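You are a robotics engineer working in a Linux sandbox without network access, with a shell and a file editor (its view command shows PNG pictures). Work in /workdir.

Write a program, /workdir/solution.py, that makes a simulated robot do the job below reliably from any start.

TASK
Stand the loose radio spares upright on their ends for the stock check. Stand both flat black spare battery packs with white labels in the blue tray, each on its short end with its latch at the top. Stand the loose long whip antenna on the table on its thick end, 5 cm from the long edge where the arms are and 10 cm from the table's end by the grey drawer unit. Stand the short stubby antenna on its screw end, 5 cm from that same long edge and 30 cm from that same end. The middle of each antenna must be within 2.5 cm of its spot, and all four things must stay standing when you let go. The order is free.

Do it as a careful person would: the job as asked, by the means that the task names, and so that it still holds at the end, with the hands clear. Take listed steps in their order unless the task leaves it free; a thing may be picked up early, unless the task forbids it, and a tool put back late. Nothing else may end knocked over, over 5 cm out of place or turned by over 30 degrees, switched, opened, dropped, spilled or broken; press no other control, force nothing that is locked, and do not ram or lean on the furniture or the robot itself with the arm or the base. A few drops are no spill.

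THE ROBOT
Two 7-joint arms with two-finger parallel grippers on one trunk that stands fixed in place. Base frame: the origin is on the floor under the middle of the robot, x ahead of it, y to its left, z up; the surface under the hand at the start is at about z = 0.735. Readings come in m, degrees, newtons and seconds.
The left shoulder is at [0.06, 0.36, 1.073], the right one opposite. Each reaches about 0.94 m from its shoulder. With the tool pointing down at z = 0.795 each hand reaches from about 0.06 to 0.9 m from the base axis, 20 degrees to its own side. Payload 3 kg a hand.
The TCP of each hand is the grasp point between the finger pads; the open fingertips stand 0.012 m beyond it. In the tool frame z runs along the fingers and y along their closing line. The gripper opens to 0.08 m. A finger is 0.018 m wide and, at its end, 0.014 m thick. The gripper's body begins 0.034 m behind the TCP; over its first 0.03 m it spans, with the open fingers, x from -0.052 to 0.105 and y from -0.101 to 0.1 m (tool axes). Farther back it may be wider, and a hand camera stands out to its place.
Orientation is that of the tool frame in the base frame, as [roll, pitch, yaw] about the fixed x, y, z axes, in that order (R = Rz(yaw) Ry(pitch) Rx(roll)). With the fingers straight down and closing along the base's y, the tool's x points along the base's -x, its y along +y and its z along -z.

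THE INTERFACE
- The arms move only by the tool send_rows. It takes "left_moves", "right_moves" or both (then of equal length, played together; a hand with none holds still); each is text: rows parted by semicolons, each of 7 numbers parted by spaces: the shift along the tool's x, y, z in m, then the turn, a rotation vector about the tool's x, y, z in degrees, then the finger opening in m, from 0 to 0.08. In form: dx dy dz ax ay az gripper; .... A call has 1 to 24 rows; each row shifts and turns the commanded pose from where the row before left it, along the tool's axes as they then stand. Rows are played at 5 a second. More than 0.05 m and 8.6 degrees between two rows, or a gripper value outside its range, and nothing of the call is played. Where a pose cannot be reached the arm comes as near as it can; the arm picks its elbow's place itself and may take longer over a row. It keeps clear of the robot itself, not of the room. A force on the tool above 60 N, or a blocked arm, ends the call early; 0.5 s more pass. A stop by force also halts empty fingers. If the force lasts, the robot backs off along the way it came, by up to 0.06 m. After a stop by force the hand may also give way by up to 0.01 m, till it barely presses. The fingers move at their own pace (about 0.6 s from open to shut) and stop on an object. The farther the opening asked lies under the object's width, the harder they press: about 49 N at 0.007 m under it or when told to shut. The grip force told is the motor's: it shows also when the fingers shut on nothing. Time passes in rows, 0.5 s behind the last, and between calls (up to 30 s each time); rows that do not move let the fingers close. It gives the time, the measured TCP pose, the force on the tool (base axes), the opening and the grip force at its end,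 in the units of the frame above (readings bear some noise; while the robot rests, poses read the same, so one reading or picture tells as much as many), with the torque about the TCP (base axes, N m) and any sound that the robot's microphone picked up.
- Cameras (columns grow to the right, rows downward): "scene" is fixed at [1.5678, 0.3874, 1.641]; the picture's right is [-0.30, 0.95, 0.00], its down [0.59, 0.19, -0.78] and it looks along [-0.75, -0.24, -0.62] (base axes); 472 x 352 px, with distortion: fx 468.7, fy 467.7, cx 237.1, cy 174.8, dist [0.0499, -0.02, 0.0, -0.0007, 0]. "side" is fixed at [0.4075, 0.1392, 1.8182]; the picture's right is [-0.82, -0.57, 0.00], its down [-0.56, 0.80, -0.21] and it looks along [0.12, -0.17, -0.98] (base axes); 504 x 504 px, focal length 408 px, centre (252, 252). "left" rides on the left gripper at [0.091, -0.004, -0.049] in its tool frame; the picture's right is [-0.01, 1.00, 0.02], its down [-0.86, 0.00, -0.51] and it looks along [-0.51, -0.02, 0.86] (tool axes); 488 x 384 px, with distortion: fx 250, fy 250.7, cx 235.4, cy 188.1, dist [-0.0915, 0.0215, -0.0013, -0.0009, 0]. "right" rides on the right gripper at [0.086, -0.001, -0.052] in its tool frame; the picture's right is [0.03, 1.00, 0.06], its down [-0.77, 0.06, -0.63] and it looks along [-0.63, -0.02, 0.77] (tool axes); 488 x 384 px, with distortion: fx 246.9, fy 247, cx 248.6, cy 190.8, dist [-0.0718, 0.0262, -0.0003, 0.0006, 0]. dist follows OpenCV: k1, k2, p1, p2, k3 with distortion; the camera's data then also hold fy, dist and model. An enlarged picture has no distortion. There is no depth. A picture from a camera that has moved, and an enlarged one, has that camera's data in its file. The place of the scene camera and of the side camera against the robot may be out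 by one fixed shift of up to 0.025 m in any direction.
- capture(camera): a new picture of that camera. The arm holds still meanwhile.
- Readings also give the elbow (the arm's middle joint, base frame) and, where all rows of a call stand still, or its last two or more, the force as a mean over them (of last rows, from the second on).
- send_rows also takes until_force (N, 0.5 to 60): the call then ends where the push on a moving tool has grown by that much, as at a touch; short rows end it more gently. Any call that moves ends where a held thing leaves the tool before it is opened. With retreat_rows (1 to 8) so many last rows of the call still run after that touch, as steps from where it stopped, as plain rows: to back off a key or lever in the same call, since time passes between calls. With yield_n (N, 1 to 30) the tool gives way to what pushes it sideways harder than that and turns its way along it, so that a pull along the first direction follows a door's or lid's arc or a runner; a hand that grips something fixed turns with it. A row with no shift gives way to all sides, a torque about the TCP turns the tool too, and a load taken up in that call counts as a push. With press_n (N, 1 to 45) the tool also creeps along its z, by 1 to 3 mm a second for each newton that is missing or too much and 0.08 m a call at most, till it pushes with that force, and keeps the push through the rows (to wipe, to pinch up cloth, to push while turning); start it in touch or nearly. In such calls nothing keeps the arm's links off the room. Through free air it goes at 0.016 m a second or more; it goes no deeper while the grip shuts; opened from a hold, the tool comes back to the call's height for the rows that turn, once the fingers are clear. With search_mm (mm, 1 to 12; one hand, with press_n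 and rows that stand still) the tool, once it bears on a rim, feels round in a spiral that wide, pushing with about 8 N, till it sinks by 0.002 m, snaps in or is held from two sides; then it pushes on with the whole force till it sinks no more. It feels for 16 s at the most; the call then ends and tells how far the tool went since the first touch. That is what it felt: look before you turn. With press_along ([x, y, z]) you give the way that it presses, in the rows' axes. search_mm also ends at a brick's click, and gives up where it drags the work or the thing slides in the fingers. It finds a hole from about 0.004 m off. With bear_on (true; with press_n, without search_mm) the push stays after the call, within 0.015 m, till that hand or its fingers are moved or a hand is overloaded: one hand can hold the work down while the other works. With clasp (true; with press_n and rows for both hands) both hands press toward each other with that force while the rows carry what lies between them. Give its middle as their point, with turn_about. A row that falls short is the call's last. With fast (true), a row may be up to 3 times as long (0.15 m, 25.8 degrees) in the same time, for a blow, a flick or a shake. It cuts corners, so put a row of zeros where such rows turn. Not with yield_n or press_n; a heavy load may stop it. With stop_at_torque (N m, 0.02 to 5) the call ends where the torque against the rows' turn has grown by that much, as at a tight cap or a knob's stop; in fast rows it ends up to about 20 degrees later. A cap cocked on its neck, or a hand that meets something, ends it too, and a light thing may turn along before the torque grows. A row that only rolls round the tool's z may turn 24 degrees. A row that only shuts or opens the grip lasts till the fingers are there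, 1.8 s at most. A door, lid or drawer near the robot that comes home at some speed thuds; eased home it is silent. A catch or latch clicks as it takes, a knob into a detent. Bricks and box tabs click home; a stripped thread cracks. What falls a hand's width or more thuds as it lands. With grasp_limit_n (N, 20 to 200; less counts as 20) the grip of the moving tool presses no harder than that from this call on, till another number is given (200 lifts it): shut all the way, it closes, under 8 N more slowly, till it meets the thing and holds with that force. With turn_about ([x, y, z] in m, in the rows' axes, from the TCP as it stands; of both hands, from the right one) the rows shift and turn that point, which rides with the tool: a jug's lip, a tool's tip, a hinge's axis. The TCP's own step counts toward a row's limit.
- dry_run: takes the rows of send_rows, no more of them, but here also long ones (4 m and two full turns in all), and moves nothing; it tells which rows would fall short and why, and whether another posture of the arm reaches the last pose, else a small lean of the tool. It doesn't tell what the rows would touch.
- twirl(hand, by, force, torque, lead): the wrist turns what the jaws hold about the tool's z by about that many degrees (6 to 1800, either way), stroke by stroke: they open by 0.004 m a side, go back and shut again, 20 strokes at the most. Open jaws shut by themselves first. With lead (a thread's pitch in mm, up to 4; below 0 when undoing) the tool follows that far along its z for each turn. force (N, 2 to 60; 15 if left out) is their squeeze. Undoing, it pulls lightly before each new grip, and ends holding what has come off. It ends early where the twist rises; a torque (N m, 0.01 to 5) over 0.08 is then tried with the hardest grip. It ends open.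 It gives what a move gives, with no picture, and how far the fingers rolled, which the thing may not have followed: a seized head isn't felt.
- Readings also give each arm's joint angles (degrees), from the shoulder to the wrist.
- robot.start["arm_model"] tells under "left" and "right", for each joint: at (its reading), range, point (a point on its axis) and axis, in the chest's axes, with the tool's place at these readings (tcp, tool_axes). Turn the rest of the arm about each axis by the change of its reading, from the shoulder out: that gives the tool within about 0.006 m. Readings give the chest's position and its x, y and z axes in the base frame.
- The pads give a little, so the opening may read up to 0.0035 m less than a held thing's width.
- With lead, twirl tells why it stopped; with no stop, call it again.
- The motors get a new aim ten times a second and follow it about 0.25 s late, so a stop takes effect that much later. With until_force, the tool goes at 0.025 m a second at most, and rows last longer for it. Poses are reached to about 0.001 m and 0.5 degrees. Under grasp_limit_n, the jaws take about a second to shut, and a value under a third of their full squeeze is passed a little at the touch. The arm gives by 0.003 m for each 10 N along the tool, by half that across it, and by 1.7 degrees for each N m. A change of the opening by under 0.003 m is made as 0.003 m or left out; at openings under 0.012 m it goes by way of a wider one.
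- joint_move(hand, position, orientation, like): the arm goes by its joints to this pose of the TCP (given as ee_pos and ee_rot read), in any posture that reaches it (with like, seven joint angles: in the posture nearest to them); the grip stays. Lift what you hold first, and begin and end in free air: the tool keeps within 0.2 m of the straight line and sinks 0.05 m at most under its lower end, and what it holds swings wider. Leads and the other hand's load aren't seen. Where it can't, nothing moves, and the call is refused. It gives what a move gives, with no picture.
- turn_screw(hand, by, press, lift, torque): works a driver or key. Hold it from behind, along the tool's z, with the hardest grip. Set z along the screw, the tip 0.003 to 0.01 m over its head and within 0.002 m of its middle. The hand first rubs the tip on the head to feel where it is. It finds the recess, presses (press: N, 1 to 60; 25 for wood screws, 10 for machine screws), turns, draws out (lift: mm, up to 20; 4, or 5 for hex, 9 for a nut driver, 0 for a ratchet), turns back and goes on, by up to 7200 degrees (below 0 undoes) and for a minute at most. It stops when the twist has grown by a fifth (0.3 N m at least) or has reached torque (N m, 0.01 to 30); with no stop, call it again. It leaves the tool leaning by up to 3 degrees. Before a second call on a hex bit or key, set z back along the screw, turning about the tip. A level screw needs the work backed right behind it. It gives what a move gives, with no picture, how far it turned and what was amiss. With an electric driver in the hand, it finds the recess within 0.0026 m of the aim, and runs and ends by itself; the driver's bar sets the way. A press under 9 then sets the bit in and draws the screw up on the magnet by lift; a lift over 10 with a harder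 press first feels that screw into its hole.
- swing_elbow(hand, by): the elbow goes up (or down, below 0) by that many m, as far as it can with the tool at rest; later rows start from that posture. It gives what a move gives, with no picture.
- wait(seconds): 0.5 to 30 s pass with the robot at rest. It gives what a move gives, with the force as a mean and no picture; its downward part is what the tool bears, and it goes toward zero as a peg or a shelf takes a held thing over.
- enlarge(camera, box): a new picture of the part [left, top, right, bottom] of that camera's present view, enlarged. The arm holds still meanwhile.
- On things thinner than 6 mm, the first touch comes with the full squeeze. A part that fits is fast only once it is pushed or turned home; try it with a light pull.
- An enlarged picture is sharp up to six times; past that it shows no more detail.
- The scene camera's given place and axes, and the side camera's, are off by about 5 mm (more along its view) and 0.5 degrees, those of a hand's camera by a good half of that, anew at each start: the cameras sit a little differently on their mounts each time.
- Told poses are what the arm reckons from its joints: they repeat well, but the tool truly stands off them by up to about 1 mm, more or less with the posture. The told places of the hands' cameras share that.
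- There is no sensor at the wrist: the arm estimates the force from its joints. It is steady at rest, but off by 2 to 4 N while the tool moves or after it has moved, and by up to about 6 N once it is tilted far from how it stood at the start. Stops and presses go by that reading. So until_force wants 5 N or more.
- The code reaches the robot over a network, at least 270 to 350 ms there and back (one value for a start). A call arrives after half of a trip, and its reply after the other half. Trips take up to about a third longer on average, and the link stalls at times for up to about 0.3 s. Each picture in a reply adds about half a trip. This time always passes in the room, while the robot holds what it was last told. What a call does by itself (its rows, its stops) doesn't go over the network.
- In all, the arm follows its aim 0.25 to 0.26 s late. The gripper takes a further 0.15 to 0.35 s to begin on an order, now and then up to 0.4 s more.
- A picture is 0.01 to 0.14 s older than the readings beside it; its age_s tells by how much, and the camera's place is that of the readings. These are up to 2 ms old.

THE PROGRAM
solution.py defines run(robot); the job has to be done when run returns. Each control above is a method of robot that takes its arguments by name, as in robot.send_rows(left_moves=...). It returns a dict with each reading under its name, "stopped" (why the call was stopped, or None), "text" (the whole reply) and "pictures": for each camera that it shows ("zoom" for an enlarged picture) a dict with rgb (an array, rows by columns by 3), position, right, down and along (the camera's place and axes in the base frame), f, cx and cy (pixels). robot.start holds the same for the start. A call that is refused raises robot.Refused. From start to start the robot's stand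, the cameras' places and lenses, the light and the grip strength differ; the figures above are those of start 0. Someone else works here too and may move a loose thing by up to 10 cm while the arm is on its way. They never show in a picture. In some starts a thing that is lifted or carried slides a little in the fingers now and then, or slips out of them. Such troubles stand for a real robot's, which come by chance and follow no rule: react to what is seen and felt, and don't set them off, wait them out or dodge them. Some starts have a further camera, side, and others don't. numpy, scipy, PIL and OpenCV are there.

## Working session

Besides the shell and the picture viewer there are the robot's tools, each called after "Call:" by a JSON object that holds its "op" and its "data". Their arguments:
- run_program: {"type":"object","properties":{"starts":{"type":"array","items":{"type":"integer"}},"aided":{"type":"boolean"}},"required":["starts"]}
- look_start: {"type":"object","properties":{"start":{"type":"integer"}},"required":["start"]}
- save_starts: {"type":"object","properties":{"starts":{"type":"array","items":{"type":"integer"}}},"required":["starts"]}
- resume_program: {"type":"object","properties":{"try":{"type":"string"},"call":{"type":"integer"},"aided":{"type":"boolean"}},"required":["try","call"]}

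Start 0 reads:
t: 0.0
left_ee_pos: [0.6042, 0.2004, 0.9787]
left_ee_rot: [180.0, 0.0, 180.0]
left_force: [0.0, 0.0, 0.0]
left_moment: [0.0, 0.0, 0.0]
left_width: 0.08
left_grasp_force: 0.0
left_joint angles: [11.2, 9.4, 5.3, 120.9, -1.1, 49.6, 17.1]
left_elbow: [0.189, 0.327, 1.371]
right_ee_pos: [0.465, -0.2434, 0.962]
right_ee_rot: [180.0, 0.0, 179.9]
right_force: [0.0, 0.0, 0.0]
right_moment: [0.0, 0.0, 0.0]
right_width: 0.08
right_grasp_force: 0.1
right_joint angles: [7.9, -12.0, 8.4, 149.9, 2.7, 42.0, 14.1]
right_elbow: [0.0721, -0.346, 1.3992]
chest position: [-0.0001, -0.0001, 1.073]
chest axes: [[1.0, 0.0, 0.0], [0.0, 1.0, 0.0], [0.0, 0.0, 1.0]]
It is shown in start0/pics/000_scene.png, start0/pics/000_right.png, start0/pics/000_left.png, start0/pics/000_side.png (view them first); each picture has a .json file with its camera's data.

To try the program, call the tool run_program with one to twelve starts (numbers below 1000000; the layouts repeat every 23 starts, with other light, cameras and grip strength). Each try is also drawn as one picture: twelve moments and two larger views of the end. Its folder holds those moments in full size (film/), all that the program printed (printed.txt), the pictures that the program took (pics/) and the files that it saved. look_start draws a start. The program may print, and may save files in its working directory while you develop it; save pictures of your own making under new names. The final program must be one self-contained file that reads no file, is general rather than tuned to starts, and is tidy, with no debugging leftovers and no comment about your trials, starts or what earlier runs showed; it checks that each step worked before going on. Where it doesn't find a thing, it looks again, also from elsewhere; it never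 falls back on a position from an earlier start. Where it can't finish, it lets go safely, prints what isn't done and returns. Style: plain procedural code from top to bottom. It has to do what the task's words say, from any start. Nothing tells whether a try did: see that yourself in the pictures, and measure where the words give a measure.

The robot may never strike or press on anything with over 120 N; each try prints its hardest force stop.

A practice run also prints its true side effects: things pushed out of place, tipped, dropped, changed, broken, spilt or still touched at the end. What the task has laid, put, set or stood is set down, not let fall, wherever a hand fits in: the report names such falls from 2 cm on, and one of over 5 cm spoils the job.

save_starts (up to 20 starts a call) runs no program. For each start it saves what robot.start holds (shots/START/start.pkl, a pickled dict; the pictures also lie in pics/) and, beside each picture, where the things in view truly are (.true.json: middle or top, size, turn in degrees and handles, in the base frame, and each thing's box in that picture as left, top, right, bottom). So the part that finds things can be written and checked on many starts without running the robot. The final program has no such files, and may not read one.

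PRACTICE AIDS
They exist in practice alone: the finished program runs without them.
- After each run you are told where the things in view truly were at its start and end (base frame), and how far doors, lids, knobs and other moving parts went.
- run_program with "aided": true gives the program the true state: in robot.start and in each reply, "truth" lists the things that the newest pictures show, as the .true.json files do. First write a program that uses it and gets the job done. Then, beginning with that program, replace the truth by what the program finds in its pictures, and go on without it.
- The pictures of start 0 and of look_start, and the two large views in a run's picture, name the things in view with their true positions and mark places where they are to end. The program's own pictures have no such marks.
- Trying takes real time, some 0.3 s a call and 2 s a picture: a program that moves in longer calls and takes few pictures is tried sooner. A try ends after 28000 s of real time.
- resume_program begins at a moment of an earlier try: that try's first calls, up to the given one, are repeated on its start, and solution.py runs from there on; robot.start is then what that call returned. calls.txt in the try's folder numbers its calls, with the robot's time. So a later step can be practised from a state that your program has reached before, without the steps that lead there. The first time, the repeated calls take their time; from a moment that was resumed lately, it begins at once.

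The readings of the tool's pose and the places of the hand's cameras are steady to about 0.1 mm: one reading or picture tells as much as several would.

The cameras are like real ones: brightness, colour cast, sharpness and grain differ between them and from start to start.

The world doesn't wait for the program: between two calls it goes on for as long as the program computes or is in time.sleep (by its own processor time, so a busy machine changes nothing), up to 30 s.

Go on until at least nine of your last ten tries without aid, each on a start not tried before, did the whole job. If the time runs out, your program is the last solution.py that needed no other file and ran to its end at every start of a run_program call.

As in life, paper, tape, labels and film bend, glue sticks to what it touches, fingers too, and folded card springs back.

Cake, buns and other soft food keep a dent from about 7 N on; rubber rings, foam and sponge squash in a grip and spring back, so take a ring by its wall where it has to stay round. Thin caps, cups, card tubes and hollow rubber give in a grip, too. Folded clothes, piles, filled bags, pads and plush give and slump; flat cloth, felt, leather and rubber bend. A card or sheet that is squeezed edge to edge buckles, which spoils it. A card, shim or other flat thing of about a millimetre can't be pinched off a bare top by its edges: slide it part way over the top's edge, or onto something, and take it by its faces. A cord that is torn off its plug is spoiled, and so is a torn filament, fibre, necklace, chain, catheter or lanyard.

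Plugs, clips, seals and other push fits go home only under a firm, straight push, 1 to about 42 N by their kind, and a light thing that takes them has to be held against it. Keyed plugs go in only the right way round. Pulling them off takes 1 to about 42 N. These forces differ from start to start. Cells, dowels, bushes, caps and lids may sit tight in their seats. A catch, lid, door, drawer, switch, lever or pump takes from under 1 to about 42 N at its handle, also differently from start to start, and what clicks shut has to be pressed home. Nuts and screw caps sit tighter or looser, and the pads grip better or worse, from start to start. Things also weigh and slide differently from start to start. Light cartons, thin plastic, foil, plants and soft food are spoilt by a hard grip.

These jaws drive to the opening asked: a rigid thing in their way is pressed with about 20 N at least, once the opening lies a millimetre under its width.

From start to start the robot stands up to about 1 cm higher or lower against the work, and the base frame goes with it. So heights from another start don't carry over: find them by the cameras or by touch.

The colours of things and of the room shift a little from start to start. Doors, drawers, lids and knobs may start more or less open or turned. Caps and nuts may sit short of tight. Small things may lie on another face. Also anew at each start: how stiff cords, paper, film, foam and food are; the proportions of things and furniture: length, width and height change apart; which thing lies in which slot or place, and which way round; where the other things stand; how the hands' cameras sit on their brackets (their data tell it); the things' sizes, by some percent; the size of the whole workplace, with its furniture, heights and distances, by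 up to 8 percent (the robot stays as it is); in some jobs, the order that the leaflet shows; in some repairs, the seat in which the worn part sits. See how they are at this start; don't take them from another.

```bash
cd /workdir; ls -laR . | head -50; cat start0/pics/*.json; nproc; free -g; python3 -c "import cv2, scipy, numpy; print(cv2.__version__, scipy.__version__, numpy.__version__)"; pip list 2>/dev/null
```

```text
.:
total 16
drwxr-xr-x  4 agent agent 4096 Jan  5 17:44 .
drwxr-xr-x 22 root  root  4096 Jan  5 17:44 ..
drwxr-xr-x  2 agent agent 4096 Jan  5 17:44 pics
drwxr-xr-x  3 agent agent 4096 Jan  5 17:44 start0

./pics:
total 8
drwxr-xr-x 2 agent agent 4096 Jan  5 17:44 .
drwxr-xr-x 4 agent agent 4096 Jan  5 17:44 ..

./start0:
total 12
drwxr-xr-x 3 agent agent 4096 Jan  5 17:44 .
drwxr-xr-x 4 agent agent 4096 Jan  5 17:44 ..
drwxr-xr-x 2 agent agent 4096 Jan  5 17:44 pics

./start0/pics:
total 1472
drwxr-xr-x 2 agent agent   4096 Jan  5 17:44 .
drwxr-xr-x 3 agent agent   4096 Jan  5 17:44 ..
-rw-r--r-- 1 agent agent    278 Jan  1  1970 000_left.json
-rw-r--r-- 1 agent agent 379747 Jan  1  1970 000_left.png
-rw-r--r-- 1 agent agent    279 Jan  1  1970 000_right.json
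-rw-r--r-- 1 agent agent 288117 Jan  1  1970 000_right.png
-rw-r--r-- 1 agent agent    270 Jan  1  1970 000_scene.json
-rw-r--r-- 1 agent agent 329660 Jan  1  1970 000_scene.png
-rw-r--r-- 1 agent agent    197 Jan  1  1970 000_side.json
-rw-r--r-- 1 agent agent 477864 Jan  1  1970 000_side.png
{"position": [0.5124, 0.1959, 1.0273], "right": [0.0102, 0.9998, -0.0201], "down": [0.861, 0.0014, 0.5085], "along": [0.5084, -0.0225, -0.8608], "f": 250.0, "cx": 235.4, "cy": 188.1, "fy": 250.7, "dist": [-0.0915, 0.0215, -0.0013, -0.0009, 0], "model": "radial", "age_s": 0.106}{"position": [0.3801, -0.243, 1.0148], "right": [-0.0311, 0.9978, -0.0595], "down": [0.7733, 0.0617, 0.6311], "along": [0.6334, -0.0264, -0.7735], "f": 246.9, "cx": 248.6, "cy": 190.8, "fy": 247.0, "dist": [-0.0718, 0.0262, -0.0003, 0.0006, 0], "model": "radial", "age_s": 0.128}{"position": [1.5678, 0.3874, 1.641], "right": [-0.3047, 0.9524, 0.0], "down": [0.593, 0.1897, -0.7825], "along": [-0.7453, -0.2385, -0.6226], "f": 468.7, "cx": 237.1, "cy": 174.8, "fy": 467.7, "dist": [0.0499, -0.02, 0.0, -0.0007, 0], "model": "radial", "age_s": 0.101}{"position": [0.4075, 0.1392, 1.8182], "right": [-0.8182, -0.575, 0.0], "down": [-0.5619, 0.7996, -0.212], "along": [0.1219, -0.1734, -0.9773], "f": 408.5, "cx": 252.0, "cy": 252.0, "age_s": 0.095}2
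               total        used        free      shared  buff/cache   available
Mem:               3           0           3           0           0           3
Swap:              0           0           0
4.12.0 1.16.1 2.3.5
```

View /workdir/start0/pics/000_scene.png

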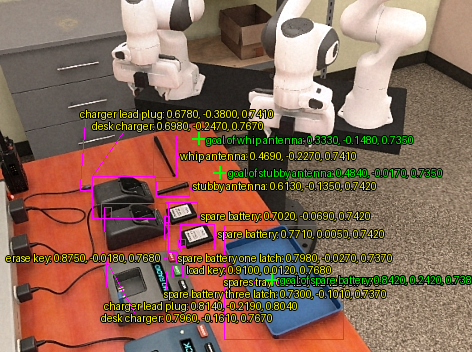

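View /workdir/start0/pics/000_side.png

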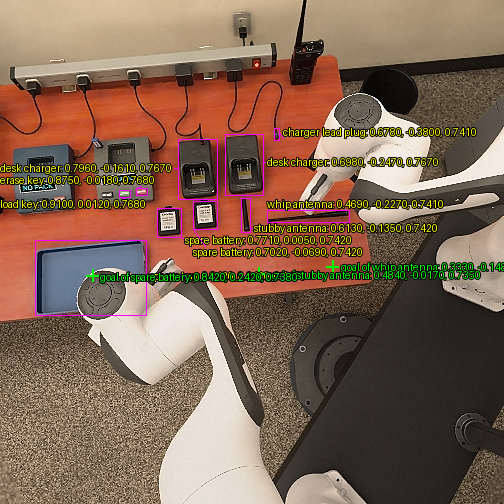

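View /workdir/start0/pics/000_left.png

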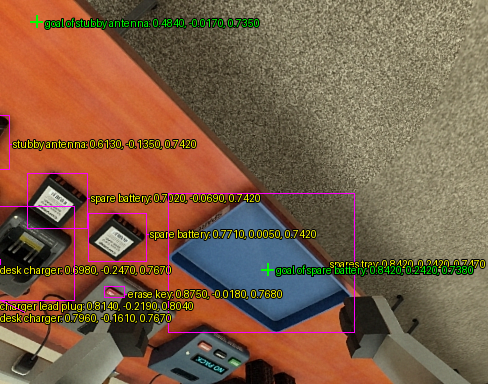

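View /workdir/start0/pics/000_right.png

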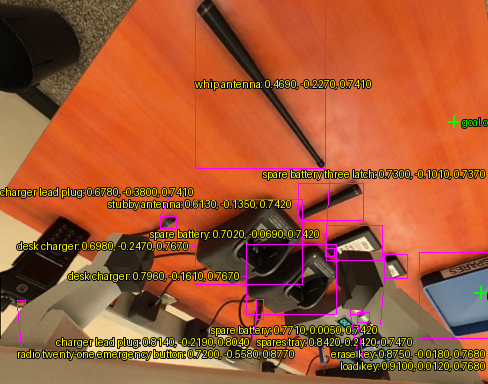

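Call:
{"op": "save_starts", "data": {"starts": [0,1,2,3,4,5,6,7,8,9,10,11,12,13,14,15,16,17,18,19]}}

```text
shots/0: start.pkl, pics/000_scene.true.json, pics/000_right.true.json, pics/000_left.true.json, pics/000_side.true.json
shots/1: start.pkl, pics/000_scene.true.json, pics/000_right.true.json, pics/000_left.true.json, pics/000_side.true.json
shots/2: start.pkl, pics/000_scene.true.json, pics/000_right.true.json, pics/000_left.true.json, pics/000_side.true.json
shots/3: start.pkl, pics/000_scene.true.json, pics/000_right.true.json, pics/000_left.true.json, pics/000_side.true.json
shots/4: start.pkl, pics/000_scene.true.json, pics/000_right.true.json, pics/000_left.true.json, pics/000_side.true.json
shots/5: start.pkl, pics/000_scene.true.json, pics/000_right.true.json, pics/000_left.true.json, pics/000_side.true.json
shots/6: start.pkl, pics/000_scene.true.json, pics/000_right.true.json, pics/000_left.true.json, pics/000_side.true.json
shots/7: start.pkl, pics/000_scene.true.json, pics/000_right.true.json, pics/000_left.true.json, pics/000_side.true.json
shots/8: start.pkl, pics/000_scene.true.json, pics/000_right.true.json, pics/000_left.true.json, pics/000_side.true.json
shots/9: start.pkl, pics/000_scene.true.json, pics/000_right.true.json, pics/000_left.true.json, pics/000_side.true.json
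shots/10: start.pkl, pics/000_scene.true.json, pics/000_right.true.json, pics/000_left.true.json, pics/000_side.true.json
shots/11: start.pkl, pics/000_scene.true.json, pics/000_right.true.json, pics/000_left.true.json, pics/000_side.true.json
shots/12: start.pkl, pics/000_scene.true.json, pics/000_right.true.json, pics/000_left.true.json, pics/000_side.true.json
shots/13: start.pkl, pics/000_scene.true.json, pics/000_right.true.json, pics/000_left.true.json, pics/000_side.true.json
shots/14: start.pkl, pics/000_scene.true.json, pics/000_right.true.json, pics/000_left.true.json, pics/000_side.true.json
shots/15: start.pkl, pics/000_scene.true.json, pics/000_right.true.json, pics/000_left.true.json, pics/000_side.true.json
shots/16: start.pkl, pics/000_scene.true.json, pics/000_right.true.json, pics/000_left.true.json, pics/000_side.true.json
shots/17: start.pkl, pics/000_scene.true.json, pics/000_right.true.json, pics/000_left.true.json, pics/000_side.true.json
shots/18: start.pkl, pics/000_scene.true.json, pics/000_right.true.json, pics/000_left.true.json, pics/000_side.true.json
shots/19: start.pkl, pics/000_scene.true.json, pics/000_right.true.json, pics/000_left.true.json, pics/000_side.true.json
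```

```bash
cd /workdir; ls shots/0 shots/0/pics; cat shots/0/pics/000_side.true.json; echo; python3 -c "
import pickle
d=pickle.load(open('shots/0/start.pkl','rb'))
for k,v in d.items():
    if k=='pictures':
        for c,p in v.items(): print(c,{a:(b if a!='rgb' else b.shape) for a,b in p.items()})
    else: print(k,repr(v))
"
```

```text
shots/0:
pics
start.pkl

shots/0/pics:
000_left.json
000_left.png
000_left.true.json
000_right.json
000_right.png
000_right.true.json
000_scene.json
000_scene.png
000_scene.true.json
000_side.json
000_side.png
000_side.true.json
{"time_s": 0.0, "things": [{"name": "whip antenna", "centre": [0.469, -0.227, 0.741], "size": [0.016, 0.016, 0.221], "yaw": -49.0, "tilt": 91, "foot_top_z": [0.728, 0.754], "box": [267, 210, 349, 222]}, {"name": "long table front strip", "top": [0.819, 0.162, 0.735], "size": [1.28, 0.24], "yaw": -139.0}, {"name": "stubby antenna", "centre": [0.613, -0.135, 0.742], "size": [0.016, 0.016, 0.097], "yaw": -139.0, "tilt": 91, "foot_top_z": [0.733, 0.752], "box": [241, 198, 250, 232]}, {"name": "spare battery", "centre": [0.771, 0.005, 0.742], "size": [0.059, 0.015, 0.074], "yaw": -139.0, "tilt": 90, "foot_top_z": [0.735, 0.75], "box": [157, 208, 181, 237]}, {"name": "spares tray floor", "top": [0.842, 0.242, 0.738], "size": [0.154, 0.264], "yaw": -49.0}, {"name": "spare battery", "centre": [0.702, -0.069, 0.742], "size": [0.059, 0.015, 0.074], "yaw": -139.0, "tilt": 90, "foot_top_z": [0.735, 0.75], "box": [193, 201, 217, 229]}, {"name": "desk charger", "centre": [0.698, -0.247, 0.767], "size": [0.099, 0.158, 0.064], "yaw": -139.0, "tilt": 0, "foot_top_z": [0.735, 0.799], "box": [225, 134, 263, 195]}, {"name": "charger lead plug", "centre": [0.678, -0.38, 0.741], "size": [0.012, 0.011, 0.024], "yaw": -136.0, "tilt":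 90, "foot_top_z": [0.735, 0.746], "box": [274, 128, 279, 140]}, {"name": "spares tray", "centre": [0.842, 0.242, 0.747], "size": [0.17, 0.28, 0.025], "yaw": -49.0, "tilt": 0, "foot_top_z": [0.735, 0.76], "box": [35, 240, 146, 315]}, {"name": "spare battery three latch", "centre": [0.73, -0.101, 0.737], "moves": "turns", "axis": [-0.75, -0.66, 0.0], "pivot": [0.725, -0.095, 0.737], "now": -0.0, "shut_open": [0.0, 25.0]}, {"name": "charger lead plug", "centre": [0.814, -0.219, 0.804], "size": [0.012, 0.011, 0.024], "yaw": -139.0, "tilt": 0, "foot_top_z": [0.792, 0.816]}, {"name": "spare battery one latch", "centre": [0.798, -0.027, 0.737], "moves": "turns", "axis": [-0.75, -0.66, 0.0], "pivot": [0.794, -0.022, 0.737], "now": -0.0, "shut_open": [0.0, 25.0]}, {"name": "desk charger", "centre": [0.796, -0.161, 0.767], "size": [0.099, 0.158, 0.064], "yaw": -139.0, "tilt": 0, "foot_top_z": [0.735, 0.799], "box": [178, 139, 217, 199]}, {"name": "erase key", "centre": [0.875, -0.018, 0.768], "moves": "slides", "axis": [0.17, -0.19, -0.97], "now": -0.0, "shut_open": [0.0, 0.002], "box": [136, 188, 147, 195]}, {"name": "radio twenty-one emergency button", "centre": [0.72, -0.558, 0.877], "moves": "slides", "axis": [0.0, 0.0, -1.0], "now": -0.0, "shut_open": [0.0, 0.002]}, {"name": "load key", "centre": [0.91, 0.012, 0.768], "moves": "slides", "axis": [0.17, -0.19, -0.97], "now": -0.0, "shut_open": [0.0, 0.002], "box": [119, 190, 130, 197]}]}
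stopped None
text 't: 0.0\nleft_ee_pos: [0.6042, 0.2004, 0.9787]\nleft_ee_rot: [180.0, 0.0, 180.0]\nleft_force: [0.0, 0.0, 0.0]\nleft_moment: [0.0, 0.0, 0.0]\nleft_width: 0.08\nleft_grasp_force: 0.0\nleft_joint angles: [11.2, 9.4, 5.3, 120.9, -1.1, 49.6, 17.1]\nleft_elbow: [0.189, 0.327, 1.371]\nright_ee_pos: [0.465, -0.2434, 0.962]\nright_ee_rot: [180.0, 0.0, 179.9]\nright_force: [0.0, 0.0, 0.0]\nright_moment: [0.0, 0.0, 0.0]\nright_width: 0.08\nright_grasp_force: 0.1\nright_joint angles: [7.9, -12.0, 8.4, 149.9, 2.7, 42.0, 14.1]\nright_elbow: [0.0721, -0.346, 1.3992]\nchest position: [-0.0001, -0.0001, 1.073]\nchest axes: [[1.0, 0.0, 0.0], [0.0, 1.0, 0.0], [0.0, 0.0, 1.0]]'
t 0.0
left_ee_pos [0.6042, 0.2004, 0.9787]
left_ee_rot [180.0, 0.0, 180.0]
left_force [0.0, 0.0, 0.0]
left_moment [0.0, 0.0, 0.0]
left_width 0.08
left_grasp_force 0.0
left_joint angles [11.2, 9.4, 5.3, 120.9, -1.1, 49.6, 17.1]
left_elbow [0.189, 0.327, 1.371]
right_ee_pos [0.465, -0.2434, 0.962]
right_ee_rot [180.0, 0.0, 179.9]
right_force [0.0, 0.0, 0.0]
right_moment [0.0, 0.0, 0.0]
right_width 0.08
right_grasp_force 0.1
right_joint angles [7.9, -12.0, 8.4, 149.9, 2.7, 42.0, 14.1]
right_elbow [0.0721, -0.346, 1.3992]
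chest position [-0.0001, -0.0001, 1.073]
chest axes [[1.0, 0.0, 0.0], [0.0, 1.0, 0.0], [0.0, 0.0, 1.0]]
scene {'position': array([1.5678, 0.3874, 1.641 ]), 'right': array([-0.3047,  0.9524,  0.    ]), 'down': array([ 0.593 ,  0.1897, -0.7825]), 'along': array([-0.7453, -0.2385, -0.6226]), 'f': 468.7, 'cx': 237.1, 'cy': 174.8, 'fy': 467.7, 'dist': array([ 0.0499, -0.02  ,  0.    , -0.0007,  0.    ]), 'model': 'radial', 'age_s': 0.101, 'rgb': (352, 472, 3)}
right {'position': array([ 0.3801, -0.243 ,  1.0148]), 'right': array([-0.0311,  0.9978, -0.0595]), 'down': array([0.7733, 0.0617, 0.6311]), 'along': array([ 0.6334, -0.0264, -0.7735]), 'f': 246.9, 'cx': 248.6, 'cy': 190.8, 'fy': 247.0, 'dist': array([-0.0718,  0.0262, -0.0003,  0.0006,  0.    ]), 'model': 'radial', 'age_s': 0.128, 'rgb': (384, 488, 3)}
left {'position': array([0.5124, 0.1959, 1.0273]), 'right': array([ 0.0102,  0.9998, -0.0201]), 'down': array([0.861 , 0.0014, 0.5085]), 'along': array([ 0.5084, -0.0225, -0.8608]), 'f': 250.0, 'cx': 235.4, 'cy': 188.1, 'fy': 250.7, 'dist': array([-0.0915,  0.0215, -0.0013, -0.0009,  0.    ]), 'model': 'radial', 'age_s': 0.106, 'rgb': (384, 488, 3)}
side {'position': array([0.4075, 0.1392, 1.8182]), 'right': array([-0.8182, -0.575 ,  0.    ]), 'down': array([-0.5619,  0.7996, -0.212 ]), 'along': array([ 0.1219, -0.1734, -0.9773]), 'f': 408.5, 'cx': 252.0, 'cy': 252.0, 'age_s': 0.095, 'rgb': (504, 504, 3)}
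arm_model {'left': {'at': [11.22, 9.44, 5.25, 120.94, -1.13, 49.64, 17.1], 'range': [[-164.0, 164.0], [-99.0, 99.0], [-164.0, 164.0], [6.0, 174.0], [-164.0, 164.0], [-33.0, 179.0], [-209.0, 119.0]], 'point': [[0.06, 0.36, 0.0], [0.06, 0.36, 0.0], [0.1108, 0.3499, 0.3117], [0.1889, 0.3268, 0.2983], [0.5201, 0.2264, 0.1126], [0.5201, 0.2264, 0.1126], [0.6042, 0.2004, 0.0057]], 'axis': [[0.0, 0.0, -1.0], [0.1945, 0.9809, 0.0], [-0.1608, 0.0319, -0.9865], [0.2823, 0.9592, -0.015], [-0.7285, 0.2245, 0.6472], [0.2945, 0.9557, 0.0], [-0.0004, 0.0001, 1.0]], 'slides': [False, False, False, False, False, False, False], 'tcp': [0.6043, 0.2004, -0.0943], 'tool_axes': [[-1.0, 0.0004, -0.0004], [0.0004, 1.0, -0.0001], [0.0004, -0.0001, -1.0]]}, 'right': {'at': [7.86, -12.04, 8.37, 149.93, 2.66, 42.02, 14.14], 'range': [[-164.0, 164.0], [-99.0, 99.0], [-164.0, 164.0], [6.0, 174.0], [-164.0, 164.0], [-33.0, 179.0], [-209.0, 119.0]], 'point': [[0.06, -0.36, 0.0], [0.06, -0.36, 0.0], [-0.0053, -0.369, 0.3091], [0.0721, -0.3462, 0.3261], [0.3799, -0.2649, 0.0959], [0.3799, -0.2649, 0.0959], [0.4652, -0.2435, -0.0111]], 'axis': [[0.0, 0.0, 1.0], [-0.1367, 0.9906, 0.0], [-0.2066, -0.0285, 0.978], [-0.2764, 0.9606, -0.0304], [0.6491, 0.1633, -0.7429], [-0.2432, 0.97, 0.0006], [-0.0002, 0.0006, -1.0]], 'slides': [False, False, False, False, False, False, False], 'tcp': [0.4652, -0.2434, -0.1111], 'tool_axes': [[-1.0, 0.0011, 0.0002], [0.0011, 1.0, 0.0006], [-0.0002, 0.0006, -1.0]]}}
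```

Call:
{"op": "save_starts", "data": {"starts": [20,21,22,23,24,25,26,27,28,29,30,31,32,33,34,35,36,37,38,39]}}

```text
shots/20: start.pkl, pics/000_scene.true.json, pics/000_right.true.json, pics/000_left.true.json, pics/000_side.true.json
shots/21: start.pkl, pics/000_scene.true.json, pics/000_right.true.json, pics/000_left.true.json, pics/000_side.true.json
shots/22: start.pkl, pics/000_scene.true.json, pics/000_right.true.json, pics/000_left.true.json, pics/000_side.true.json
shots/23: start.pkl, pics/000_scene.true.json, pics/000_right.true.json, pics/000_left.true.json, pics/000_side.true.json
shots/24: start.pkl, pics/000_scene.true.json, pics/000_right.true.json, pics/000_left.true.json, pics/000_side.true.json
shots/25: start.pkl, pics/000_scene.true.json, pics/000_right.true.json, pics/000_left.true.json, pics/000_side.true.json
shots/26: start.pkl, pics/000_scene.true.json, pics/000_right.true.json, pics/000_left.true.json, pics/000_side.true.json
shots/27: start.pkl, pics/000_scene.true.json, pics/000_right.true.json, pics/000_left.true.json, pics/000_side.true.json
shots/28: start.pkl, pics/000_scene.true.json, pics/000_right.true.json, pics/000_left.true.json, pics/000_side.true.json
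shots/29: start.pkl, pics/000_scene.true.json, pics/000_right.true.json, pics/000_left.true.json, pics/000_side.true.json
shots/30: start.pkl, pics/000_scene.true.json, pics/000_right.true.json, pics/000_left.true.json, pics/000_side.true.json
shots/31: start.pkl, pics/000_scene.true.json, pics/000_right.true.json, pics/000_left.true.json, pics/000_side.true.json
shots/32: start.pkl, pics/000_scene.true.json, pics/000_right.true.json, pics/000_left.true.json, pics/000_side.true.json
shots/33: start.pkl, pics/000_scene.true.json, pics/000_right.true.json, pics/000_left.true.json, pics/000_side.true.json
shots/34: start.pkl, pics/000_scene.true.json, pics/000_right.true.json, pics/000_left.true.json, pics/000_side.true.json
shots/35: start.pkl, pics/000_scene.true.json, pics/000_right.true.json, pics/000_left.true.json, pics/000_side.true.json
shots/36: start.pkl, pics/000_scene.true.json, pics/000_right.true.json, pics/000_left.true.json, pics/000_side.true.json
shots/37: start.pkl, pics/000_scene.true.json, pics/000_right.true.json, pics/000_left.true.json, pics/000_side.true.json
shots/38: start.pkl, pics/000_scene.true.json, pics/000_right.true.json, pics/000_left.true.json, pics/000_side.true.json
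shots/39: start.pkl, pics/000_scene.true.json, pics/000_right.true.json, pics/000_left.true.json, pics/000_side.true.json
```

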